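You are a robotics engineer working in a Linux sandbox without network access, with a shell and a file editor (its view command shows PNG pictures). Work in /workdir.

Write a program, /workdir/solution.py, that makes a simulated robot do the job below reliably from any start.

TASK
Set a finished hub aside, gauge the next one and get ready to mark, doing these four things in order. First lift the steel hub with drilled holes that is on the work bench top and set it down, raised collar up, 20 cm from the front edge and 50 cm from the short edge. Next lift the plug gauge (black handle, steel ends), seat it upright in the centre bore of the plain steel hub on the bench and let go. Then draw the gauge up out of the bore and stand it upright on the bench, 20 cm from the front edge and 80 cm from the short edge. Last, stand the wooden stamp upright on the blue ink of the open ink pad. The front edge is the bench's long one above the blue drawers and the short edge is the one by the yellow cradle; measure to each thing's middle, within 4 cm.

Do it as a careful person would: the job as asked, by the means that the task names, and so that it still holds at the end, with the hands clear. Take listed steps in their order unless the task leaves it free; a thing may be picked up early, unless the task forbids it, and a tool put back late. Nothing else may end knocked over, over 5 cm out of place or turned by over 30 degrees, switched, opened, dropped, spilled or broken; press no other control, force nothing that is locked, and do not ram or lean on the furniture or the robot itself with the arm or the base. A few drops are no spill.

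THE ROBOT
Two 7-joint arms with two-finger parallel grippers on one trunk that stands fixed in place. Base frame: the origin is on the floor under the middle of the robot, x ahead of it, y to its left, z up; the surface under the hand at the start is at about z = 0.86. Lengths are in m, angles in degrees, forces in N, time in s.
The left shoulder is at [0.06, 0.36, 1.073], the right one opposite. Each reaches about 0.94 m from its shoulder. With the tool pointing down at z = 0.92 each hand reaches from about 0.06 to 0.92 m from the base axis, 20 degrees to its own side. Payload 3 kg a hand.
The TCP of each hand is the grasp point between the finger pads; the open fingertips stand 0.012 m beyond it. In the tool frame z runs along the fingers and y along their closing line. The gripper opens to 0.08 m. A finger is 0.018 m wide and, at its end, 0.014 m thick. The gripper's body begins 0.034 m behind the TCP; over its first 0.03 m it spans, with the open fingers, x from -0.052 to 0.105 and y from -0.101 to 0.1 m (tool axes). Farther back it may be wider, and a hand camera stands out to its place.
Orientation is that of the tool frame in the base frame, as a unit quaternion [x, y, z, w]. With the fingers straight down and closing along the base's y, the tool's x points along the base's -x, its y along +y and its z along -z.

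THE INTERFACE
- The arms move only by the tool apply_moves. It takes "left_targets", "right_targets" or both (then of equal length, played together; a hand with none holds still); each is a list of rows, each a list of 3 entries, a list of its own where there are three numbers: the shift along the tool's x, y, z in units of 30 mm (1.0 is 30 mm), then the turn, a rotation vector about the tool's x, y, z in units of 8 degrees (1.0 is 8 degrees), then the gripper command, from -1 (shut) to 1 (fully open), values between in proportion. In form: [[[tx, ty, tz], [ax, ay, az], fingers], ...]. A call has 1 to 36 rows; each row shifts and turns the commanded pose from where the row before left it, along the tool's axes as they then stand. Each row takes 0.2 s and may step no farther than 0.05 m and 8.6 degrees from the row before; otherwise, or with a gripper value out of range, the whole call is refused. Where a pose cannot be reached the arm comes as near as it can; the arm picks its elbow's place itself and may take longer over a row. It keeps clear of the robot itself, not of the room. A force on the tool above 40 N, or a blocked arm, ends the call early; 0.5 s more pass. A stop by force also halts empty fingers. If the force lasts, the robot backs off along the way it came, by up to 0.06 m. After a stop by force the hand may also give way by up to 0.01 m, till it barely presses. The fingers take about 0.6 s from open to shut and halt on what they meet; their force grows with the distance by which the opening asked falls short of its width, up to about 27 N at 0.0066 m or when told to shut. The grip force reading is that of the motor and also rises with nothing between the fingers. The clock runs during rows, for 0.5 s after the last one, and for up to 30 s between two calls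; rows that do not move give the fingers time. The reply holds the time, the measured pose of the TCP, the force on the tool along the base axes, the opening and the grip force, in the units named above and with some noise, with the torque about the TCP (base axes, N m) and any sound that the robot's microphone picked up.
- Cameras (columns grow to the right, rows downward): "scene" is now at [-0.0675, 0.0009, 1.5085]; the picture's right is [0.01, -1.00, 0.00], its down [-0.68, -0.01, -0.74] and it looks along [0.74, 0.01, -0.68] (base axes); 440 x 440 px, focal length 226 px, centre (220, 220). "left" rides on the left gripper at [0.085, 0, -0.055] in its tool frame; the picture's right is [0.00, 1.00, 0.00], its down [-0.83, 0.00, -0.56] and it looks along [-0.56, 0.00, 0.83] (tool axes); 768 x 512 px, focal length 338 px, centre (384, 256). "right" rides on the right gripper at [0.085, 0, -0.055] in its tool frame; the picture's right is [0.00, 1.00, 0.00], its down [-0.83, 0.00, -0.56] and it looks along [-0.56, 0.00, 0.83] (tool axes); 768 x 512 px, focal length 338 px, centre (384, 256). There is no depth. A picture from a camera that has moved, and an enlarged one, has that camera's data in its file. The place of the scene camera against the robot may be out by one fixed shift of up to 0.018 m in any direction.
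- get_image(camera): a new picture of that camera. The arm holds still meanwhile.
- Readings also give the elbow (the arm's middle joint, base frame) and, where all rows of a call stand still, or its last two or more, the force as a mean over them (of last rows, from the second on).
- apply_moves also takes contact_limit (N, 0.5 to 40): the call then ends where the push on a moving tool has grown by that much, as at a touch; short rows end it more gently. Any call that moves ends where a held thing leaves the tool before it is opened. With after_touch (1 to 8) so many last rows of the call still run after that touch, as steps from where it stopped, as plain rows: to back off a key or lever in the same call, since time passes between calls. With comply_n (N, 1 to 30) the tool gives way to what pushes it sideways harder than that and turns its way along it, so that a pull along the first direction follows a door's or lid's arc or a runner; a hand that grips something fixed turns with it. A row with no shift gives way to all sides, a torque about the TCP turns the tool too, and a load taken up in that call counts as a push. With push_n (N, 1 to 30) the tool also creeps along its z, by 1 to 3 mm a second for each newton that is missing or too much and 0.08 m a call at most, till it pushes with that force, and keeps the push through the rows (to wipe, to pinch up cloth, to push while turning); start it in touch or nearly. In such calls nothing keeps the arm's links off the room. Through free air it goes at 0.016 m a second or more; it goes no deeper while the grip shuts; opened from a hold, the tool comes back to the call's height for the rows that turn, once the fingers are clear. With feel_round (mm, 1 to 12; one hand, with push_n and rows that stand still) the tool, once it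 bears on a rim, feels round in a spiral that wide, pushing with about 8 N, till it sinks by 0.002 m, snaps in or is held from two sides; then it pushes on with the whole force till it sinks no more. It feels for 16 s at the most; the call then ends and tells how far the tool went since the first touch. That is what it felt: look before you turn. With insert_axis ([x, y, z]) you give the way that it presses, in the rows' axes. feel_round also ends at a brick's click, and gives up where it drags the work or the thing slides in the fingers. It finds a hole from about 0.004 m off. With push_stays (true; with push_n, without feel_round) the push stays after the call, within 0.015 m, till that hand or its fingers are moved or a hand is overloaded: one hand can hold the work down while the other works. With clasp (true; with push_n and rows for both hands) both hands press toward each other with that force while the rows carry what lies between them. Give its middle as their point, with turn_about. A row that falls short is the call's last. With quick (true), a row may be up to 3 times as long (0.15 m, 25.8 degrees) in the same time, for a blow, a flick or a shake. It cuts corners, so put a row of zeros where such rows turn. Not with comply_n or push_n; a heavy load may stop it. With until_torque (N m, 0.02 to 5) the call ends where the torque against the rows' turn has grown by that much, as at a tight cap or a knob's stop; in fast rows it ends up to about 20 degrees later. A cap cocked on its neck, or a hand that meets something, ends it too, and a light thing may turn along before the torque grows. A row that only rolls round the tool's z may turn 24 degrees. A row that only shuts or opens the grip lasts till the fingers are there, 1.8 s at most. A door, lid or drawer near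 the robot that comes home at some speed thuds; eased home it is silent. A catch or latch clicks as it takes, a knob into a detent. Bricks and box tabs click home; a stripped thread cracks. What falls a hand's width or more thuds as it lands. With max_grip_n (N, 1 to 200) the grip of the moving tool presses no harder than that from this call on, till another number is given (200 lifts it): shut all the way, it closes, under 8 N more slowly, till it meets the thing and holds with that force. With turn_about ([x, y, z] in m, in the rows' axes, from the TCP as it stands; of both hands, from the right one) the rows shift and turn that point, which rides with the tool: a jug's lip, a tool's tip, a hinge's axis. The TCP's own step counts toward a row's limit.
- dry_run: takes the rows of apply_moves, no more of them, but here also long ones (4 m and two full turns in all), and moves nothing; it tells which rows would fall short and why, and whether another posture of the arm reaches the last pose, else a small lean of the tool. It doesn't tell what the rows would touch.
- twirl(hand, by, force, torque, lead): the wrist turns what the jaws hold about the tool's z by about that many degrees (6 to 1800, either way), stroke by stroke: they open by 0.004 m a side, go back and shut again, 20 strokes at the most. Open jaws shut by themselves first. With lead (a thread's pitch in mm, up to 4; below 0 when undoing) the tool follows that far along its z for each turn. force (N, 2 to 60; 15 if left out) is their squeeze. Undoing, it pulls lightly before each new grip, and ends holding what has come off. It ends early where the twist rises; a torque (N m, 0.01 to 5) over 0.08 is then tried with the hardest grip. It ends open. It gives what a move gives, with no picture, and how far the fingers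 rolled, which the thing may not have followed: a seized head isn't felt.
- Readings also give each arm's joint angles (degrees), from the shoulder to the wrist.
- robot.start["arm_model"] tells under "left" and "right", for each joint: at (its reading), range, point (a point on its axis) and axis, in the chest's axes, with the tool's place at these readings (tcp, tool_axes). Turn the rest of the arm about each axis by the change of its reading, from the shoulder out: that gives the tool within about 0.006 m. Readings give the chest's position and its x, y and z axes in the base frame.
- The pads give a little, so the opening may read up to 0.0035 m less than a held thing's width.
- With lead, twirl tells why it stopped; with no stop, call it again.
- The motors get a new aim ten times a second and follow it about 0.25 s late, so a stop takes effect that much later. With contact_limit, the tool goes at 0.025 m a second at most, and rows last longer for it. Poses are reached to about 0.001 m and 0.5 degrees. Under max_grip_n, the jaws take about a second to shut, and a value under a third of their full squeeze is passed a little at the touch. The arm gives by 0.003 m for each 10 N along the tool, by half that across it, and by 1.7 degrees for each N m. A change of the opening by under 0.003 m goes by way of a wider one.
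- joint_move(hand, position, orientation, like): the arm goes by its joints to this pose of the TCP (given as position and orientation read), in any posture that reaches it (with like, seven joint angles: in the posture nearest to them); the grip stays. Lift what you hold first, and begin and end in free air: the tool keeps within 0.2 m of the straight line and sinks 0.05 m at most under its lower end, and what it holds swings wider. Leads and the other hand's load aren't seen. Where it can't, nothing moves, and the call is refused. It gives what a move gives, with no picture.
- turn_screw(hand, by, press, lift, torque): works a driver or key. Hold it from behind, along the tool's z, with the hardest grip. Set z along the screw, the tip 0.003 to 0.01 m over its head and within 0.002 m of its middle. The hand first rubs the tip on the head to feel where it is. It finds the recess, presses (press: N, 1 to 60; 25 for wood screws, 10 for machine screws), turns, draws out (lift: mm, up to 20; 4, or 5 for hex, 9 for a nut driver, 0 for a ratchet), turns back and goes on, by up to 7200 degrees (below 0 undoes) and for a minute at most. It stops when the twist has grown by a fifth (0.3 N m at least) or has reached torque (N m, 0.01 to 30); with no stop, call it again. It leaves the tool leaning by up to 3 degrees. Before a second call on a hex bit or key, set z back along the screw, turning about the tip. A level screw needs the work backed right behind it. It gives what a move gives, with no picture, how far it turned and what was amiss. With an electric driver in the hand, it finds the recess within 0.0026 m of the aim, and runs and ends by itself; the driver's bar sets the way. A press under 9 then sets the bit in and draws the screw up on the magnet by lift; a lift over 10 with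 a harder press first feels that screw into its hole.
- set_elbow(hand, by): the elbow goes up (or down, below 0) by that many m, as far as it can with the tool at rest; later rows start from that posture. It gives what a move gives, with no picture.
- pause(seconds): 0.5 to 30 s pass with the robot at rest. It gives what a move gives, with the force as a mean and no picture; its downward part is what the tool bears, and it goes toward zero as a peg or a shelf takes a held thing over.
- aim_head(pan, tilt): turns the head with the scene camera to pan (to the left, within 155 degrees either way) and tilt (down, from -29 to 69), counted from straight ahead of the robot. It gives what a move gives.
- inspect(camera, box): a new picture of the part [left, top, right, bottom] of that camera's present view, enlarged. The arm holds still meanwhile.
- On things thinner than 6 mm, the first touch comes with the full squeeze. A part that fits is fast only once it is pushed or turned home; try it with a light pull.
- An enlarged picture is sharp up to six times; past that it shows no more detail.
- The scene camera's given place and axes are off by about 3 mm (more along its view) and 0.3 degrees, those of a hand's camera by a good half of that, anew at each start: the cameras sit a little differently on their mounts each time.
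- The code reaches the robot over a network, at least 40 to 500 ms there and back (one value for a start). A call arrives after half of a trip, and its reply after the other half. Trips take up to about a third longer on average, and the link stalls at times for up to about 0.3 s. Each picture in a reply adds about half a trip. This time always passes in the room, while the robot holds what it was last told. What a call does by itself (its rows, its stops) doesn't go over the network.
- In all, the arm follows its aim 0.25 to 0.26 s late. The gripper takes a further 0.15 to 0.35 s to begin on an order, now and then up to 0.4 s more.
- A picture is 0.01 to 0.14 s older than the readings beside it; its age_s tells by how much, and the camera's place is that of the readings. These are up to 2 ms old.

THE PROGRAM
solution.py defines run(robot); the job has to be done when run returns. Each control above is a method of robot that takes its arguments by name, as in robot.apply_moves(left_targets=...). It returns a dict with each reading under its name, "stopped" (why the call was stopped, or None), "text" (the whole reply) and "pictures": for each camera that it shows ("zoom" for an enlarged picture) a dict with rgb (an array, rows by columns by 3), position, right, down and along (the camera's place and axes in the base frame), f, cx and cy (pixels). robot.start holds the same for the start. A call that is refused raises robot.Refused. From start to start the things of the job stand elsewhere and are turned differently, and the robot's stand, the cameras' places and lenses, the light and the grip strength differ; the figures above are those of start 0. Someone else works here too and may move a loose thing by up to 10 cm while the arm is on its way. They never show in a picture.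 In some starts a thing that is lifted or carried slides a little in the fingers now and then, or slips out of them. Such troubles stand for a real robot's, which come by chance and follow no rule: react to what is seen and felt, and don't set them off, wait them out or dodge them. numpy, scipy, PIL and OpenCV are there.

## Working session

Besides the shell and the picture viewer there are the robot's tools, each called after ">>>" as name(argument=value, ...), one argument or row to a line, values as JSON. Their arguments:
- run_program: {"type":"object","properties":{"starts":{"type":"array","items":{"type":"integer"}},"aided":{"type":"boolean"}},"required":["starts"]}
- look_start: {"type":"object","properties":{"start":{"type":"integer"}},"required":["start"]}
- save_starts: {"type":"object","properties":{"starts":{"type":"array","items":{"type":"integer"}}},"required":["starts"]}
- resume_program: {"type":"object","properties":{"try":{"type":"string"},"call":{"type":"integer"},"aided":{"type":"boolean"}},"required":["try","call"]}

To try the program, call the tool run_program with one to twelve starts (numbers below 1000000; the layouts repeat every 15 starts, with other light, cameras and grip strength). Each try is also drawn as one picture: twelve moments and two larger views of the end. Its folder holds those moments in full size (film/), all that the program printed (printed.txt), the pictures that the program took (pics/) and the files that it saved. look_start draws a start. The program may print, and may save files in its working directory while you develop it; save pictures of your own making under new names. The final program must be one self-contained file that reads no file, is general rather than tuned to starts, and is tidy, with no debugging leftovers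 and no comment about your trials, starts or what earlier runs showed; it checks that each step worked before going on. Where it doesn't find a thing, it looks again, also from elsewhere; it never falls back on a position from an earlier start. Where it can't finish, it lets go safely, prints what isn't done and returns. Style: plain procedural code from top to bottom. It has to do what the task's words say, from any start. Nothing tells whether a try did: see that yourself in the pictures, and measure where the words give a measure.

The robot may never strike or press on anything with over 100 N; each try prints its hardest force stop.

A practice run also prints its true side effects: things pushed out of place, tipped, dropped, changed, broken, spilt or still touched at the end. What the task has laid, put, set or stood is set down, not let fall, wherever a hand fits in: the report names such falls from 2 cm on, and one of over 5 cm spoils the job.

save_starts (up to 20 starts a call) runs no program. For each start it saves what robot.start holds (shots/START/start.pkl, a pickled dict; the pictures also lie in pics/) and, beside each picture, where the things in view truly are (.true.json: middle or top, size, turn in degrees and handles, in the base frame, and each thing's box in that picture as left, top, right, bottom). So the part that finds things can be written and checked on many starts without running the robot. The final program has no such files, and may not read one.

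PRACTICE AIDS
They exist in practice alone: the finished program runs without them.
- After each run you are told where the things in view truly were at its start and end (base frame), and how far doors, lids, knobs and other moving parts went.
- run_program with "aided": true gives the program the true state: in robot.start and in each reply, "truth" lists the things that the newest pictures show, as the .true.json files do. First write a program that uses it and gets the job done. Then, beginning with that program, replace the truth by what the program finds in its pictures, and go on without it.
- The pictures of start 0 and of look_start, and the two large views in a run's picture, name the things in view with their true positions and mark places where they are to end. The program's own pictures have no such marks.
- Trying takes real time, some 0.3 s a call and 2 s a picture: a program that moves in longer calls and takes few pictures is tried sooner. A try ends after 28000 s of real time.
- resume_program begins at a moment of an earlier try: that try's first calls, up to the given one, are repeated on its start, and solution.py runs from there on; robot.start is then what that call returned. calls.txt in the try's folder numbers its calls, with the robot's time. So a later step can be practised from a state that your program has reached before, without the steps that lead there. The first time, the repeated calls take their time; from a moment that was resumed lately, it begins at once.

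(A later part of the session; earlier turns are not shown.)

```bash
cd /workdir && cat src/p2_find.py
```

```text
# ---------------------------------------------------------------- finding things

def top_down(view, xs, ys, height):
    """The view redrawn as if from straight above; rows run along x and columns along y."""
    grid = level_grid(xs, ys, height)
    ahead = (grid - view["position"]) @ view["along"] > 0.02
    free = cv2.erode((sample(view, view["free"], grid) > 0.99) * ahead.astype(np.float32), np.ones((7, 7)))
    return {"image": sample(view, view["image"], grid), "free": free}


def edge_strength(views, starts, run, lengths, outward):
    """Median change of colour across each of some parallel lines on the bench top."""
    points = starts[:, None] + lengths[None, :, None] * run
    changes = []
    for view in views:
        inner, outer = (sample(view, view["image"], points + side * 0.003 * outward) for side in (-1, 1))
        seen = np.all([sample(view, view["free"], points + side * 0.003 * outward) > 0.99 for side in (-1, 1)], 0)
        changes.append(np.where(seen, np.abs(inner - outer).max(-1), np.nan))
    changes = np.hstack(changes)
    return np.array([np.nanmedian(row) if np.isfinite(row).sum() > 20 else 0.0 for row in changes])


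def first_edge(strength):
    """Index of the first strong peak, or None."""
    strong = np.flatnonzero(strength > max(12.0, 0.4 * strength.max()))
    return None if len(strong) == 0 else strong[0] + int(np.argmax(strength[strong[0]:strong[0] + 6]))


def find_bench(views):
    """The corner between the front and the short edge, with the directions into the bench."""
    best = None
    steps = np.arange(0.0, 0.5, 0.002)
    for skew in np.arange(-12, 12.1, 0.75):
        inward, leftward = heading(skew), heading(skew + 90)
        starts = on_bench((0.6, 0.0)) - steps[:, None] * inward
        strength = edge_strength(views, starts, leftward, np.arange(-0.5, 0.65, 0.01), inward)
        index = first_edge(strength)
        if index is not None and (best is None or strength[index] > best[0]):
            best = (strength[index], starts[index], inward, leftward)
    if best is None:
        return None
    _, front, inward, leftward = best
    starts = front + np.arange(0.45, 1.15, 0.002)[:, None] * leftward
    index = first_edge(edge_strength(views, starts, inward, np.arange(0.01, 0.25, 0.004), leftward))
    return None if index is None else {"corner": starts[index], "inward": inward, "rightward": -leftward}


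def bench_point(bench, from_front, from_short):
    return bench["corner"] + from_front * bench["inward"] + from_short * bench["rightward"]


def over_bench(bench, points, margin=0.0):
    offset = points - bench["corner"]
    deep, along = offset @ bench["inward"], offset @ bench["rightward"]
    return (deep > margin) & (deep < 0.85 - margin) & (along > margin) & (along < 1.6 - margin)


def fit_outline(views, cylinders, origin, span, rotation=np.eye(3), rings=()):
    """Slide a round thing level until its outline lies on the pictures' edges."""
    distance = min(np.linalg.norm(view["position"] - origin) / view["f"] for view in views)
    for reach, counts in ((span, (13,)), (span / 4, (7, 7))):
        blur = float(np.clip(np.round(reach / 8 / distance), 1, 4))
        models = [outline(cylinders, rotation.T @ (view["position"] - origin), rings) for view in views]

        def score(places):
            places = np.column_stack([places, np.full(len(places), origin[2])])[:, None]
            return sum(edge_support(view, blur, places + points @ rotation.T, tangents @ rotation.T).mean(1)
                       for view, (points, tangents) in zip(views, models))

        place, total = best_on_grid(score, origin[:2], [reach] * 2, counts)
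        origin = np.array([*place, origin[2]])
    return origin, total / len(views)


def showing(views, points, share=0.5):
    """The views in which at least that share of the points is in sight."""
    return [view for view in views if sample(view, view["free"], points[None]).mean() >= share]


def ring_response(plan, radius, cell):
    reach = int(radius / cell) + 3
    rows, columns = np.mgrid[-reach:reach + 1, -reach:reach + 1]
    weight = np.exp(-0.5 * (np.hypot(rows, columns) - radius / cell) ** 2)
    doubled = 2 * np.arctan2(rows, columns)
    field = edge_field(plan, 1.0)
    return sum(cv2.filter2D(field[..., i], -1, (weight * wave(doubled) / weight.sum()).astype(np.float32),
                            borderType=cv2.BORDER_CONSTANT) for i, wave in enumerate((np.cos, np.sin)))


def fit_holes(views, centre):
    """Fit the drilled hub's pattern of holes near a centre; gives the centre and how clear it is."""
    rims = [(circle(radius, 0.0, int(radius * 900)), distance * heading(angle + quarter))
            for radius, distance, angle in HUB_HOLES for quarter in range(0, 360, 90)]
    points = np.vstack([rim + place for rim, place in rims])
    tangents = unit(np.cross(UP, np.vstack([rim for rim, _ in rims])))
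    scale = min(np.linalg.norm(view["position"] - centre) / view["f"] for view in views)
    blur = float(np.clip(np.round(0.001 / scale), 1, 2))

    def score(grid):
        turns = Rotation.from_euler("z", grid[:, 2:], degrees=True).as_matrix().transpose(0, 2, 1)
        places = np.column_stack([grid[:, :2], np.full(len(grid), BENCH_Z + 0.014)])[:, None]
        return np.mean([edge_support(view, blur, places + points @ turns, tangents @ turns).mean(1)
                        for view in views], 0)

    grid = box_corners(*(np.arange(-0.008, 0.009, 0.004) + c for c in centre[:2]), np.arange(0, 90, 3))
    best, value = best_on_grid(score, grid[np.argmax(score(grid))], (0.004, 0.004, 3), (5, 5, 5, 5))
    return on_bench(best), value


def find_hubs(views, middle, reach):
    """Hubs that lie collar up within reach of a point, the clearest first."""
    cell = 0.003
    xs, ys = (np.arange(m - reach - 0.11, m + reach + 0.11, cell) for m in middle[:2])
    responses = []
    for view in views:
        flange, collar = top_down(view, xs, ys, HUB[0][2]), top_down(view, xs, ys, HUB[1][2])
        responses.append(ring_response(flange, HUB[0][0], cell) * 0.5
                         + ring_response(collar, HUB[1][0], cell) * 0.25
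                         + ring_response(collar, BORE_RADIUS + 0.001, cell) * 0.25)
    response = np.sort(responses, 0)[-3:].mean(0)
    peaks = np.argwhere((response == ndimage.maximum_filter(response, 41)) & (response > 0.1))
    hubs = []
    for row, column in sorted(peaks, key=lambda peak: -response[tuple(peak)])[:4]:
        centre = on_bench((xs[row], ys[column]))
        usable = showing(views, centre + circle(0.06, 0.02, 24), 0.6)
        if usable and flat_distance(centre, middle) <= reach:
            centre, score = fit_outline(usable, HUB, centre, 0.008, rings=[(BORE_RADIUS + 0.0007, HUB[1][2])])
            flange = centre + np.vstack([circle(radius, HUB[0][2], 36) for radius in (0.05, 0.088)])[None]
            steel = (sum(sample(view, colour_masks(view)["steel"], flange).sum() for view in usable)
                     / sum(sample(view, view["free"], flange).sum() for view in usable))
            if score > 0.18 and steel > 0.3:
                nearest = sorted(usable, key=lambda view: np.linalg.norm(view["position"] - centre))[:3]
                by_holes, holes = fit_holes(nearest, centre)
                hubs.append({"origin": by_holes if holes > 0.2 else centre, "score": score, "holes": holes})
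    return sorted(hubs, key=lambda hub: -hub["score"])


def fit_bore(view, origin):
    """A hub's exact place in a close view; of each chamfer, whichever edge shows is used."""
    ring = circle(1.0, 0.0, 72)

    def score(places):
        return sum(np.max([edge_support(view, 0.8, places[:, None] + radius * ring + height * UP, np.cross(UP, ring))
                           for radius, height in chamfer], 0).mean(1) for chamfer in HUB_CHAMFERS)

    return on_bench(best_on_grid(score, origin, [0.003] * 3, (11, 7, 5))[0])


def gauge_colours(view, origin, rotation):
    """How well a gauge in this pose explains the black handle and the two coloured rings."""
    eye = rotation.T @ (view["position"] - origin)
    facing = np.array([heading(bearing(eye) + side) for side in (-35, 0, 35)])
    masks, found = colour_masks(view), []
    for colour, radius, heights in (("black", 0.0096, np.arange(0.048, 0.108, 0.004)),
                                    ("green", 0.011, [0.040]), ("red", 0.011, [0.115])):
        points = np.vstack([radius * facing + height * UP for height in heights])
        points = points[~np.any([hidden_by(c, points, eye) for c in (GAUGE[0], GAUGE[2])], 0)]
        if len(points):
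            points = (origin + points @ rotation.T)[None]
            free = sample(view, view["free"], points).sum()
            mask = masks[colour] if colour == "black" else cv2.dilate(masks[colour], np.ones((3, 3)))
            if free > 0.4 * points.shape[1]:
                found.append(sample(view, mask, points).sum() / free)
    return float(np.mean(found)) if len(found) >= 2 else None


def lying_rotation(direction):
    return turn(UP, direction) @ turn((0, 1, 0), 90)


def find_gauge(views, middle, reach):
    """The gauge, standing or lying, within reach of a point; it is traced from its green ring."""
    guesses = []
    for view in views:
        for pixel, patch in blobs(colour_masks(view)["green"], 3):
            ring = at_height(view, pixel, 0.039)
            width = np.ptp(patch, axis=0).max() * np.linalg.norm(ring - view["position"]) / view["f"]
            if flat_distance(ring, middle) > reach + 0.04 or width > 0.05:
                continue
            poses = [(on_bench(ring + 0.007 * heading(bearing(ring - view["position"]))), np.eye(3))]
            ring = on_bench(at_height(view, pixel, 0.028), GAUGE[0][0])
            poses += [(ring - 0.039 * heading(way), lying_rotation(way)) for way in range(0, 360, 5)]
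            fits = [gauge_colours(view, *pose) or 0.0 for pose in poses]
            guesses += [(fits[i], *poses[i]) for i in (0, 1 + int(np.argmax(fits[1:]))) if fits[i] > 0.5]
    best, tried = None, []
    for _, origin, rotation in sorted(guesses, key=lambda guess: -guess[0]):
        if any(flat_distance(origin, o) < 0.01 and np.allclose(rotation, r, atol=0.1) for o, r in tried):
            continue
        tried.append((origin, rotation))
        usable = showing(views, origin + np.outer(np.arange(0, 0.14, 0.01), rotation[:, 2]), 0.6)
        if not usable:
            continue
        origin, edges = fit_outline(usable, GAUGE, origin, 0.014, rotation)
        colours = [c for c in (gauge_colours(view, origin, rotation) for view in usable) if c is not None]
        if colours and np.mean(colours) > 0.5 and edges > 0.15:
            score = (edges + np.mean(colours)) * min(len(usable), 2) / min(len(views), 2)
            if best is None or score > best["score"]:
                best = {"origin": origin, "rotation": rotation, "score": score, "edges": edges}
    return best


def stamp_hulls(origin, rotation):
    x, y, z = STAMP_BASE
    rings = [circle(radius, height, 14) for radius, height in STAMP_KNOB]
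    parts = [box_corners((-x, x), (-y, y), (0.004, z)), np.vstack(rings[:2]), np.vstack(rings[1:3]),
             np.vstack(rings[2:])]
    return [origin + part @ rotation.T for part in parts]


def window(view, point, size):
    """The wood mask of a view cut down to a square round a point."""
    half = int(size * view["f"] / max((point - view["position"]) @ view["along"], 0.05))
    height, width = view["free"].shape
    left, top = np.clip(project(view, point).astype(int) - half, 0, (width - 2, height - 2))
    part = np.s_[top:top + 2 * half, left:left + 2 * half]
    return dict(view, rgb=view["rgb"][part], free=view["free"][part], wood=colour_masks(view)["wood"][part],
                cx=view["cx"] - left, cy=view["cy"] - top)


def stamp_overlap(windows, origin, rotation):
    hulls = stamp_hulls(origin, rotation)
    shares = []
    for part in windows:
        drawn = silhouette(part, hulls) * part["free"]
        shares.append((drawn * part["wood"]).sum() / (np.maximum(drawn, part["wood"]).sum() + 1))
    return float(np.mean(shares))


def climb(score, start, steps, rounds=5):
    """Maximise a score by trying one step at a time, with ever shorter steps."""
    best, steps = np.array(start, float), np.array(steps, float)
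    value = score(best)
    while rounds:
        trials = [best + side * step for step in np.diag(steps) for side in (1, -1)]
        values = [score(trial) for trial in trials]
        if max(values) > value:
            best, value = trials[int(np.argmax(values))], max(values)
        else:
            steps, rounds = steps / 2, rounds - 1
    return best, value


def stamp_pose(rest, middle, yaw, floor=0.0):
    """Pose of the stamp from the way it rests, its middle on the bench and its turn."""
    lean, height = {"upright": (np.eye(3), 0.0), "on side": (turn((1, 0, 0), 90), 0.016),
                    "on end": (turn((0, 1, 0), 104), 0.031)}[rest]
    rotation = turn(UP, yaw) @ lean
    return on_bench(np.asarray(middle[:2]) - 0.035 * rotation[:2, 2], height + floor), rotation


def find_stamp(views, middle, reach, floor=0.0):
    """The stamp, standing or lying, within reach of a point; its outline is fitted to wood colour."""
    best, tried = None, []
    for view in views:
        wood = cv2.morphologyEx(colour_masks(view)["wood"], cv2.MORPH_CLOSE, np.ones((5, 5)))
        for pixel, patch in blobs(wood, 60):
            spot = at_height(view, pixel, floor + 0.028)
            scale = (spot - view["position"]) @ view["along"] / view["f"]
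            if (flat_distance(spot, middle) > reach + 0.02 or not 0.0006 < len(patch) * scale ** 2 < 0.007
                    or np.ptp(patch, axis=0).max() * scale > 0.15
                    or any(flat_distance(spot, other) < 0.02 for other in tried)):
                continue
            tried.append(spot)
            usable = showing(views, spot + circle(0.025, 0.0, 8), 0.7) or [view]
            usable = sorted(usable, key=lambda v: np.linalg.norm(v["position"] - spot))[:4]
            windows = [window(other, spot, 0.085) for other in usable]
            for rest, yaws, favour in (("upright", 180, 0.05), ("on side", 360, 0.0), ("on end", 360, 0.0)):
                def score(x):
                    return stamp_overlap(windows, *stamp_pose(rest, x[:2], x[2], floor)) + favour

                starts = sorted(([*spot[:2], yaw] for yaw in range(0, yaws, 30)), key=score)[-2:]
                x, value = max((climb(score, x, (0.008, 0.008, 16)) for x in starts), key=lambda fit: fit[1])
                if value > 0.55 and (best is None or value > best["score"]):
                    origin, rotation = stamp_pose(rest, x[:2], x[2], floor)
                    best = {"origin": origin, "rotation": rotation, "score": value}
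    return best


def find_ink(views, middle, reach):
    """The blue ink within reach of a point; the x axis of its rotation is its long side."""
    half = np.array(INK_SIZE) / 2
    run = np.linspace(-0.9, 0.9, 12)
    border = np.vstack([np.column_stack(pair) for side in (np.ones(12), -np.ones(12))
                        for pair in ((run, side), (side, run))])
    across = np.where(np.abs(border) == 1, border, 0)
    probes = [np.column_stack([border * half + depth * across, np.zeros(len(border))])
              for depth in (-0.006, -0.002, 0.002, 0.006)]
    best, tried = None, []
    for view in views:
        for _, patch in blobs(colour_masks(view)["blue"], 150):
            centre, size, _ = cv2.minAreaRect(at_height(view, patch, INK_HEIGHT)[:, :2].astype(np.float32))
            if (flat_distance(centre, middle) > reach + 0.03 or not 0.035 < max(size) < 0.125
                    or any(flat_distance(centre, other) < 0.015 for other in tried)):
                continue
            tried.append(centre)
            usable = showing(views, on_bench(centre, INK_HEIGHT) + circle(0.04, 0.0, 12), 0.7) or [view]
            fields = [(2 * colour_masks(other)["blue"] - 1) * other["free"] for other in usable]

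            def score(grid):
                turns = Rotation.from_euler("z", grid[:, 2:], degrees=True).as_matrix().transpose(0, 2, 1)
                places = np.column_stack([grid[:, :2], np.full(len(grid), BENCH_Z + INK_HEIGHT)])[:, None]
                return np.mean([side * sample(other, field, places + probe @ turns).mean(1)
                                for other, field in zip(usable, fields)
                                for side, probe in zip((1, 1, -1, -1), probes)], 0)

            grid = box_corners(*(np.arange(-0.036, 0.037, 0.006) + c for c in centre), np.arange(0, 180, 10))
            x, value = best_on_grid(score, grid[np.argmax(score(grid))], (0.006, 0.006, 8), (5, 5, 5, 5))
            if value > 0.35 and (best is None or value > best["score"]):
                best = {"origin": on_bench(x, INK_HEIGHT), "rotation": turn(UP, x[2]), "score": value}
    return best


def gauge_hulls(origin, rotation, grow=0.0):
    return [origin + np.vstack([circle(radius + grow, height, 16) for height in (bottom - grow, top + grow)])
            @ rotation.T for radius, bottom, top in GAUGE]


def fit_held_gauge(view, origin, rotation):
    """The pose of the gauge between the fingers, where it may have slid down or swung."""
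    axis, closing = rotation[:, 2], view["pose"][1][:, 1]
    ahead, length = unit(np.cross(closing, axis)), 0.13
    top = origin + length * axis

    def poses(grid):
        """Each row holds the shifts of the plug and the top ahead, the slide and the plug's shift aside."""
        swung = np.outer(grid[:, 1] - grid[:, 0], ahead) - np.outer(grid[:, 3], closing)
        turns = Rotation.from_rotvec(np.cross(axis, swung) / length)
        return top + grid[:, 1:3] @ np.array([ahead, axis]) + turns.apply(origin - top), turns.as_matrix() @ rotation

    def scorer(near, blur):
        eye = near[1].T @ (view["position"] - near[0])
        points, tangents = outline(GAUGE, eye, [(0.011, 0.036), (0.011, 0.042), (0.011, 0.112)])
        facing = np.array([0.011 * heading(bearing(eye) + side) for side in (-50, -25, 0, 25, 50)])
        rings = [(cv2.GaussianBlur(colour_masks(view)[colour], (0, 0), blur), facing + height * UP)
                 for colour, height in (("green", 0.0395), ("red", 0.115))]

        def score(grid):
            origins, rotations = poses(grid)
            origins, rotations = origins[:, None], rotations.transpose(0, 2, 1)
            colours = sum(sample(view, mask, origins + ring @ rotations).mean(1) for mask, ring in rings)
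            edges = edge_support(view, blur, origins + points @ rotations, tangents @ rotations).mean(1)
            return edges + 0.06 * blur * colours
        return score

    grid = box_corners(np.arange(-0.036, 0.037, 0.003), np.arange(-0.009, 0.01, 0.003),
                       np.arange(-0.022, 0.007, 0.002), (-0.004, 0.0, 0.004))
    best = grid[np.argmax(scorer((origin, rotation), 3.0)(grid))]
    for blur, span in ((2.0, 0.003), (1.0, 0.0012)):
        near = [part[0] for part in poses(best[None])]
        best, value = best_on_grid(scorer(near, blur), best, [span] * 4, (7, 5))
    return tuple(part[0] for part in poses(best[None])), value


def fit_held_stamp(view, origin, rotation):
    """The pose of the stamp between the fingers, where it may have slid or turned."""
    tcp, axes = view["pose"]
    windows = [window(view, origin + 0.035 * rotation[:, 2], 0.08)]

    def pose(x):
        swung = turn(axes[:, 1], x[0]) @ turn(rotation[:, 2], x[1])
        return tcp + swung @ (origin - tcp) + axes @ x[2:], swung @ rotation

    def score(x):
        return stamp_overlap(windows, *pose(x)) - 0.001 * np.abs(x[:2]).sum()

    start = max(([tilt, 0, 0, 0, 0] for tilt in range(-40, 41, 8)), key=lambda x: score(np.array(x, float)))
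    x, value = climb(score, start, (4, 6, 0.002, 0.001, 0.002), 4)
    return pose(x), value
```

```bash
cd /workdir && cat src/p3_map.py src/p4_paths.py src/p5_robot.py
```

```text
# ---------------------------------------------------------------- obstacles

CELL = 0.01
MAP_LOW = np.array([0.0, -1.0, BENCH_Z])
MAP_SHAPE = (140, 220, 60)


def stereo_points(reference, others):
    """3D points of the textured parts of a view, by a sweep of depths against other views."""
    def blurred(image):
        return cv2.blur(image, (7, 7))

    def detail(view):
        grey = cv2.GaussianBlur(view["image"].mean(2), (0, 0), 0.8)
        return grey - cv2.GaussianBlur(grey, (0, 0), 6)

    height, width = reference["free"].shape
    pixels = np.dstack(np.meshgrid(np.arange(width), np.arange(height))).astype(float)
    pattern = detail(reference)
    mean = blurred(pattern)
    variance = np.maximum(blurred(pattern * pattern) - mean * mean, 0)
    layers = [np.dstack([detail(view), view["free"]]) for view in others]
    corners = pixels[[0, 0, -1, -1], [0, -1, -1, 0]]
    inverse_depths = np.arange(0.2, 4.2, 0.025)
    best, choice = np.full((height, width), -1.0, np.float32), np.zeros((height, width), np.float32)
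    for inverse in inverse_depths:
        plane = reference["position"] + rays(reference, corners) / inverse
        match = np.ones((height, width), np.float32)
        for view, layer in zip(others, layers):
            warp = cv2.getPerspectiveTransform(corners.astype(np.float32), project(view, plane).astype(np.float32))
            other, free = cv2.split(cv2.warpPerspective(layer, warp, (width, height),
                                                        flags=cv2.INTER_LINEAR | cv2.WARP_INVERSE_MAP))
            other_mean = blurred(other)
            spread = variance + blurred(other * other) - other_mean * other_mean
            match = np.minimum(match, free * 2 * (blurred(pattern * other) - mean * other_mean) / (spread + 2))
        better = match > best
        best[better], choice[better] = match[better], inverse
    levels = np.where((best > 0.75) & (variance > 8) & (reference["free"] > 0), choice * 40, 0).astype(np.int16)
    cv2.filterSpeckles(levels, 0, 60, 1)
    good = levels > 0
    return reference["position"] + rays(reference, pixels[good]) / choice[good][:, None]


def confirmed(points, reference, witnesses):
    """The points whose colour most of the witness views that see them agree on."""
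    points = points[(points[:, 2] > BENCH_Z + 0.015) & (points[:, 0] < MAP_LOW[0] + MAP_SHAPE[0] * CELL)]
    points = points[:len(points) // 100 * 100].reshape(-1, 100, 3)
    if len(points) == 0:
        return np.zeros((0, 3))
    colour = sample(reference, reference["image"], points)
    votes = 0
    for view in witnesses:
        alike = np.abs(sample(view, view["image"], points) - colour).max(-1) < 40
        votes = votes + np.where(alike, 1, -1) * (sample(view, view["free"], points) > 0.99)
    return points[votes >= 0]


def height_map(points, known):
    """Heights of what stands on the bench, without the things that the known spheres cover."""
    for *centre, radius in known:
        points = points[np.linalg.norm(points - centre, axis=1) > radius + 0.022]
    cells = np.floor((points - MAP_LOW) / CELL).astype(int)
    cells = cells[np.all((cells >= (0, 0, 2)) & (cells < MAP_SHAPE), 1)]
    counts = np.zeros(MAP_SHAPE, np.float32)
    np.add.at(counts, tuple(cells.T), 1)
    solid = (counts >= 2) & (ndimage.uniform_filter(counts, 3) * 27 >= 30)
    labels, count = ndimage.label(ndimage.binary_dilation(solid, np.ones((3, 3, 7))))
    grounded = np.isin(np.arange(count + 1), labels[:, :, :3])
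    large = np.bincount(labels[solid], minlength=count + 1) >= 60
    solid &= (grounded | large)[labels]
    return (solid * np.arange(1, MAP_SHAPE[2] + 1)).max(2) * CELL


def distance_field(heights):
    solid = np.arange(MAP_SHAPE[2]) * CELL < heights[:, :, None] - 1e-6
    if not solid.any():
        return np.ones(MAP_SHAPE, np.float32)
    return (ndimage.distance_transform_edt(~solid) * CELL - CELL / 2).astype(np.float32)


# ---------------------------------------------------------------- paths and their rating

TOOL_DOWN = np.diag([-1.0, 1.0, -1.0])
TRAVEL_Z = BENCH_Z + 0.29
MARGIN = 0.04

# Spheres (x, y, z, radius) in the tool frame that cover the hand, its camera and the wrist.
HAND_SPHERES = np.array([(0, y, -0.064, 0.034) for y in np.linspace(-0.072, 0.072, 5)]
                        + [(-0.026, 0, -0.06, 0.027), (0.05, 0, -0.07, 0.022), (0.085, 0, -0.058, 0.026),
                           (0, 0, -0.12, 0.05), (0, 0, -0.17, 0.055), (0, 0, -0.22, 0.06)])
FINGER_SPHERES = np.array([(0, side * y, z, radius) for side in (1, -1)
                           for y, z, radius in ((0.047, 0.001, 0.011), (0.058, -0.022, 0.013))])

# Spheres in each thing's own frame.
SPHERES = {
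    "hub": np.vstack([np.column_stack([circle(0.083, 0.007, 20), np.full(20, 0.013)]),
                      np.column_stack([circle(0.055, 0.004, 10), np.full(10, 0.018)]),
                      np.column_stack([circle(0.022, 0.016, 6), np.full(6, 0.02)])]),
    "gauge": np.array([(0, 0, 0.018, 0.025), (0, 0, 0.055, 0.014), (0, 0, 0.085, 0.014), (0, 0, 0.125, 0.025)]),
    "stamp": np.array([(0.015, 0, 0.014, 0.021), (-0.015, 0, 0.014, 0.021), (0, 0, 0.061, 0.018)]),
    "ink": np.column_stack([box_corners((-0.035, 0, 0.035), np.linspace(-0.09, 0.09, 7), (-0.02,)),
                            np.full(21, 0.022)]),
}


def tool_rotation(way, lean, spin=0.0):
    """Fingers down, leaning toward a direction, with the camera behind them unless spun."""
    return turn(UP, way) @ turn((0, 1, 0), -lean) @ turn(UP, spin) @ TOOL_DOWN


def rest_pose(hand):
    return np.array([0.38, 0.56 if hand == "left" else -0.56, 1.25]), tool_rotation(0, 0)


def shifted(pose, shift):
    return pose[0] + shift, pose[1]


def compose(pose, inner):
    return pose[0] + pose[1] @ inner[0], pose[1] @ inner[1]


def inverse(pose):
    return -pose[1].T @ pose[0], pose[1].T


def placed(spheres, pose):
    return np.column_stack([pose[0] + spheres[:, :3] @ pose[1].T, spheres[:, 3]])


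def eased(count):
    """Fractions of the way for that many rows, gentle at both ends."""
    run = np.arange(1, count + 1) / count
    return run - 0.7 * np.sin(2 * np.pi * run) / (2 * np.pi)


def pose_numbers(arm, pose):
    """Position, lean and spin, with the spin unwound the way that the last joint allows."""
    down = pose[1][:, 2]
    lean = unit(np.cross(-UP, down)) * np.radians(angle_between(-UP, down))
    level = Rotation.from_rotvec(-lean).as_matrix() @ pose[1] @ TOOL_DOWN
    middle = bearing(pose[0] - 0.2 * down - arm["points"][0]) + arm["middle_spin"]
    spin = middle + (bearing(level[:, 0]) - middle + 180) % 360 - 180
    return np.array([*pose[0], *lean, np.radians(spin)])


def line(arm, start, goal, step=0.028):
    """A path, as a list of poses, straight from one pose to another."""
    first, last = pose_numbers(arm, start), pose_numbers(arm, goal)
    change = last - first
    degrees = np.degrees(np.linalg.norm(change[3:6]) + abs(change[6]))
    count = int(np.ceil(max(np.linalg.norm(change[:3]) / step, degrees / 4.9, 1)))
    numbers = first + eased(count)[:, None] * change
    rotations = (Rotation.from_rotvec(numbers[:, 3:6]) * Rotation.from_rotvec(numbers[:, 6:] * UP)).as_matrix()
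    return list(zip(numbers[:, :3], rotations @ TOOL_DOWN))


def lines(arm, poses, step=0.028):
    return [pose for start, goal in zip(poses, poses[1:]) for pose in line(arm, start, goal, step)]


def swing(start, pivot, axis, angles, shifts=0.0):
    """A path that turns the tool rigidly about an axis through a pivot."""
    turns = Rotation.from_rotvec(np.outer(np.radians(angles), unit(axis))).as_matrix()
    return list(zip(pivot + turns @ (start[0] - pivot) + shifts, turns @ start[1]))


def travel_path(arm, start, goal):
    """Up, over and down, for an empty hand."""
    if flat_distance(start[0], goal[0]) < 0.03 and angle_between(start[1][:, 0], goal[1][:, 0]) < 12:
        return line(arm, start, goal)
    high = []
    for position, rotation in (start, goal):
        rise = max(TRAVEL_Z - position[2], 0.0)
        inward = unit((arm["points"][0] - position) * (1, 1, 0))
        stretch = max(flat_distance(position, arm["points"][0]) - 0.7, 0.0)
        high.append((position + rise * UP + min(stretch, 0.6 * rise) * inward, rotation))
    return lines(arm, [start, *high, goal])


def carry_path(start, middle, goal, spin, rise, detour):
    """A level carry that takes the load's middle to a goal and turns it about the vertical."""
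    way = goal - middle
    aside = detour * unit(np.cross(UP, way))
    run = eased(int(np.ceil(max((np.linalg.norm(way) + 1.5 * abs(detour)) / 0.018, abs(spin) / 3.5, 2))))
    shifts = np.outer(run, way * (1, 1, 0)) + np.outer(np.sin(np.pi * run), aside) + rise * UP
    lift = [shifted(start, share * rise * UP) for share in eased(int(np.ceil(abs(rise) / 0.012)))]
    path = lift + swing(start, middle, UP, run * spin, shifts)
    drop = way[2] - rise
    return path + [shifted(path[-1], share * drop * UP) for share in eased(int(np.ceil(abs(drop) / 0.012)))]


def read_arm(start, hand):
    """The arm's kinematic model in the base frame."""
    model = start["arm_model"][hand]
    chest, axes = np.array(start["chest position"]), np.array(start["chest axes"])
    limits = np.radians(model["range"])
    joint_axes = unit(np.array(model["axis"]) @ axes)
    tool = Rotation.from_matrix((np.array(model["tool_axes"]) @ axes).T).as_matrix()
    return {"at": np.radians(model["at"]), "limits": limits, "axes": joint_axes,
            "points": chest + np.array(model["point"]) @ axes, "tcp": chest + np.array(model["tcp"]) @ axes,
            "tool": tool, "middle_spin": -np.degrees(limits[6].mean()) * np.sign(joint_axes[6] @ tool[:, 2])}


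def arm_frames(arm, angles):
    """Joint axes, points on them and the tool's pose for many sets of joint angles."""
    rotation, shift = np.tile(np.eye(3), (len(angles), 1, 1)), np.zeros((len(angles), 3))
    axes, points = [], []
    for joint in range(7):
        axes.append(rotation @ arm["axes"][joint])
        points.append(rotation @ arm["points"][joint] + shift)
        step = Rotation.from_rotvec(axes[-1] * (angles[:, joint, None] - arm["at"][joint])).as_matrix()
        rotation, shift = step @ rotation, (step @ (shift - points[-1])[..., None])[..., 0] + points[-1]
    return np.stack(axes, 1), np.stack(points, 1), rotation @ arm["tcp"] + shift, rotation @ arm["tool"]


def track(arm, angles, position, rotation):
    """Joint angles that follow the tool to the next pose, the joints' points and the miss."""
    low, high = arm["limits"].T + np.radians([[2, 2, 2, 26, 2, 2, 2], [-2] * 7])
    for iteration in range(4):
        axes, points, tcp, tool = arm_frames(arm, angles)
        twist = 0.5 * np.cross(tool, rotation, axis=1).sum(2)
        error = np.hstack([position - tcp, 0.2 * twist])
        if iteration == 3:
            return angles, points, np.linalg.norm(error, axis=1)
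        jacobian = np.concatenate([np.cross(axes, tcp[:, None] - points), 0.2 * axes], 2)
        weights = np.clip(np.minimum(angles - low, high - angles) / 0.25, 0.1, 1)[..., None] * jacobian
        normal = jacobian.transpose(0, 2, 1) @ weights + 2e-5 * np.eye(6)
        change = (weights @ np.linalg.solve(normal, error[..., None]))[..., 0]
        angles = np.clip(angles + np.clip(change, -0.3, 0.3), low, high)


def thing_spheres(job, ignore):
    parts = [placed(SPHERES[name.split()[-1]], (thing["origin"], thing["rotation"]))
             for name, thing in job["things"].items() if name not in ignore]
    return np.vstack(parts + [np.zeros((0, 4))])


def clearance(job, centres, others):
    """Distance from points to the mapped obstacles and to a set of spheres."""
    cells = np.moveaxis((centres - MAP_LOW) / CELL - 0.5, -1, 0)
    distance = ndimage.map_coordinates(job["field"], cells, order=1, mode="nearest")
    if len(others):
        squares = ((centres ** 2).sum(-1)[..., None] - 2 * centres @ others[:, :3].T
                   + (others[:, :3] ** 2).sum(1))
        distance = np.minimum(distance, (np.sqrt(np.maximum(squares, 0)) - others[:, 3]).min(-1))
    return distance


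def rate(job, hand, paths, angles, ignore=(), loads=None):
    """A cost for each path from reach, joint limits and clearance, and the joints at its end.

    A cost of 100 or more means a collision, one of 1000 or more a pose out of reach.
    """
    arm = job["arms"][hand]
    idle = HANDS[1 - HANDS.index(hand)]
    others = np.vstack([thing_spheres(job, ignore), placed(HAND_SPHERES, rest_pose(idle))])
    spheres = np.tile(np.vstack([HAND_SPHERES, FINGER_SPHERES]), (len(paths), 1, 1))
    if loads is not None:
        spheres = np.concatenate([spheres, loads], 1)
    radii = np.hstack([np.full((len(paths), 3), 0.075), spheres[..., 3]])
    body = 3 + len(HAND_SPHERES)
    angles = np.broadcast_to(angles, (len(paths), 7))
    room, slack, miss = np.ones(radii.shape), np.full((len(paths), 7), np.pi), np.zeros(len(paths))
    for index in range(1, max(map(len, paths)) + 2, 2):
        position, rotation = (np.array(part) for part in zip(*[path[min(index, len(path) - 1)] for path in paths]))
        angles, points, error = track(arm, angles, position, rotation)
        forearm = points[:, 4:5] + np.array([0, 0.3, 0.6])[:, None] * (points[:, 3:4] - points[:, 4:5])
        centres = np.concatenate([forearm, position[:, None] + spheres[..., :3] @ rotation.transpose(0, 2, 1)], 1)
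        distance = clearance(job, centres, others)
        distance[:, :body] = np.minimum(distance[:, :body], centres[:, :body, 2] - BENCH_Z + 0.015)
        room, miss = np.minimum(room, distance - radii), np.maximum(miss, error)
        limits = arm["limits"].T + np.radians([[0, 0, 0, 20, 0, 0, 0], [0] * 7])
        slack = np.minimum(slack, np.minimum(angles - limits[0], limits[1] - angles))
    margin = np.where(np.arange(radii.shape[1]) < body, MARGIN, MARGIN / 2)
    costs = (8 * (np.maximum(1 - room / margin, 0) ** 2).sum(1) + 100 * (room.min(1) < -0.006)
             + 4 * (np.maximum(1 - slack / np.radians(28), 0) ** 2).sum(1) + 1000 * (miss > 0.004))
    return costs, angles


# ---------------------------------------------------------------- moving and looking

OPEN, SHUT = 1.0, -1.0

# Left position, right position and lean: one view of the bench's front, three for stereo.
SURVEY = [((0.38, 0.56, 1.25), (0.38, -0.27, 1.25), -12),
          ((0.43, 0.36, 1.27), (0.43, -0.23, 1.27), 24),
          ((0.47, 0.28, 1.32), (0.47, -0.31, 1.32), 24),
          ((0.50, 0.36, 1.37), (0.50, -0.23, 1.37), 24)]


def measured(job, hand):
    reading = job["reading"]
    return np.array(reading[hand + "_position"]), Rotation.from_quat(reading[hand + "_orientation"]).as_matrix()


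def joint_angles(job, hand):
    return np.radians(job["reading"][hand + "_joint angles"])


def finger_gap(job, hand):
    return job["reading"][hand + "_finger_gap"]


def rows_along(start, path, grip):
    rows = []
    for pose in path:
        shift, rotation = compose(inverse(start), pose)
        rows.append([(shift / 0.03).tolist(),
                     (Rotation.from_matrix(rotation).as_rotvec(degrees=True) / 8).tolist(), grip])
        start = pose
    return rows


def follow(job, paths, touch=None, yielding=False):
    """Move the hands along their paths. Returns whether a touch of that force ended the move."""
    options = {} if touch is None else {"contact_limit": touch}
    if yielding:
        options["comply_n"] = 1
    length = max(map(len, paths.values()))
    for first in range(0, length, 36):
        parts = {hand: (path + path[-1:] * (length - len(path)))[first:first + 36] for hand, path in paths.items()}
        rows = {hand + "_targets": rows_along(job["aim"][hand], part, job["grip"][hand])
                for hand, part in parts.items()}
        job["reading"] = job["robot"].apply_moves(**rows, **options)
        stopped = job["reading"]["stopped"]
        reached = {hand: measured(job, hand) for hand in parts}
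        goals = {hand: part[-1] for hand, part in parts.items()}
        astray = any(np.linalg.norm(reached[hand][0] - goal[0]) > 0.02
                     or Rotation.from_matrix(reached[hand][1].T @ goal[1]).magnitude() > np.radians(5)
                     for hand, goal in goals.items())
        job["aim"].update(reached if stopped or astray or yielding else goals)
        if stopped and "as much as was asked" in stopped:
            return True
        if stopped or astray:
            raise Trouble(stopped or "a hand fell short of its pose")
    return False


def move(job, hand, goal, step=0.028, touch=None):
    return follow(job, {hand: line(job["arms"][hand], job["aim"][hand], goal, step) + [goal]}, touch)


def move_exactly(job, hand, goal, step=0.028, touch=None):
    """Move from where the hand is measured to be, which takes out what it has fallen short by."""
    job["aim"][hand] = measured(job, hand)
    return move(job, hand, goal, step, touch)


def slide(job, hand, rise, touch):
    """Move straight up or down, giving way sideways so that a plug does not bind in its bore."""
    steps = np.linspace(0, rise, max(int(abs(rise) / 0.002), 1) + 1)[1:]
    return follow(job, {hand: [shifted(job["aim"][hand], step * UP) for step in steps]}, touch, yielding=True)


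def set_grip(job, hand, grip):
    job["grip"][hand] = grip
    follow(job, {hand: [job["aim"][hand]]})


def borne_weight(job, hand):
    job["reading"] = job["robot"].pause(seconds=0.5)
    return -job["reading"][hand + "_mean force"][2]


def in_reach(job, hand, path):
    """The robot's own verdict on a path from where the hand is."""
    picked = [path[i] for i in np.unique(np.linspace(0, len(path) - 1, 34).round().astype(int))]
    try:
        reply = job["robot"].dry_run(**{hand + "_targets": rows_along(job["aim"][hand], picked, job["grip"][hand])})
    except job["robot"].Refused:
        return True
    return "short" not in reply["text"]


def park(job, hand):
    """Take an empty hand out of the way, and untwist the arm if its shoulder has wound up."""
    arm, rest = job["arms"][hand], rest_pose(hand)
    if np.linalg.norm(job["aim"][hand][0] - rest[0]) > 0.01:
        follow(job, {hand: travel_path(arm, job["aim"][hand], rest)})
        if abs(joint_angles(job, hand)[2]) > np.radians(60):
            try:
                job["reading"] = job["robot"].joint_move(
                    hand=hand, position=rest[0].tolist(), like=np.degrees(arm["at"]).tolist(),
                    orientation=Rotation.from_matrix(rest[1]).as_quat().tolist())
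                job["aim"][hand] = measured(job, hand)
            except job["robot"].Refused:
                print(f"The {hand} arm keeps its posture.")


def take_view(job, hand):
    picture = job["robot"].get_image(camera=hand)["pictures"][hand]
    return make_view(picture, finger_gap(job, hand), job["lens"][hand])


def find(name, views, middle, reach):
    if name.endswith("hub"):
        hubs = [hub for hub in find_hubs(views, middle, reach) if (hub["holes"] > 0.2) == (name == "drilled hub")]
        return dict(hubs[0], rotation=np.eye(3)) if hubs else None
    return {"gauge": find_gauge, "stamp": find_stamp, "ink": find_ink}[name](views, middle, reach)


def find_again(job, name, view):
    """Find a thing anew in a view; returns how far it is from where it was thought to be."""
    known = job["things"][name]
    found = find(name, [view], known["origin"], 0.14)
    if found is None:
        raise Trouble(f"the {name} is not in sight where it was")
    job["things"][name] = found
    return flat_distance(found["origin"], known["origin"])


def survey_views(job, offset):
    views = {hand: [] for hand in HANDS}
    for *positions, lean in SURVEY:
        goals = [(np.add(position, offset), tool_rotation(0, lean)) for position in positions]
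        follow(job, {hand: line(job["arms"][hand], job["aim"][hand], goal) + [goal]
                     for hand, goal in zip(HANDS, goals)})
        for hand in HANDS:
            views[hand].append(take_view(job, hand))
    return views


def survey(job, wanted):
    """Look over the bench with both hands, from other places too if a wanted thing is missing."""
    job["things"] = {}
    for offset in ((0, 0, 0), (-0.06, -0.1, -0.03), (0.06, 0.1, 0.02)):
        views = survey_views(job, offset)
        if "field" not in job:
            for hand in HANDS:
                job["lens"][hand].update(calibrate_lens(views[hand], job["lens"][hand]))
                views[hand] = [make_view(view["picture"], view["gap"], job["lens"][hand]) for view in views[hand]]
        job["bench"] = job.get("bench") or find_bench([views[hand][0] for hand in HANDS])
        for name in THINGS:
            found = job["things"].get(name) or find(name, views["left"] + views["right"], on_bench((0.7, 0)), 0.7)
            if found:
                job["things"][name] = found
        points = [confirmed(stereo_points(views[hand][2], views[hand][1::2]), views[hand][2],
                            views[hand][:1] + views[other]) for hand, other in zip(HANDS, HANDS[::-1])]
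        job["field"] = distance_field(height_map(np.vstack(points), thing_spheres(job, ())))
        if job["bench"] and all(name in job["things"] for name in wanted):
            return
    missing = [name for name in wanted if name not in job["things"]]
    raise Trouble("not found: " + (", ".join(missing) or "the bench's edges"))
```

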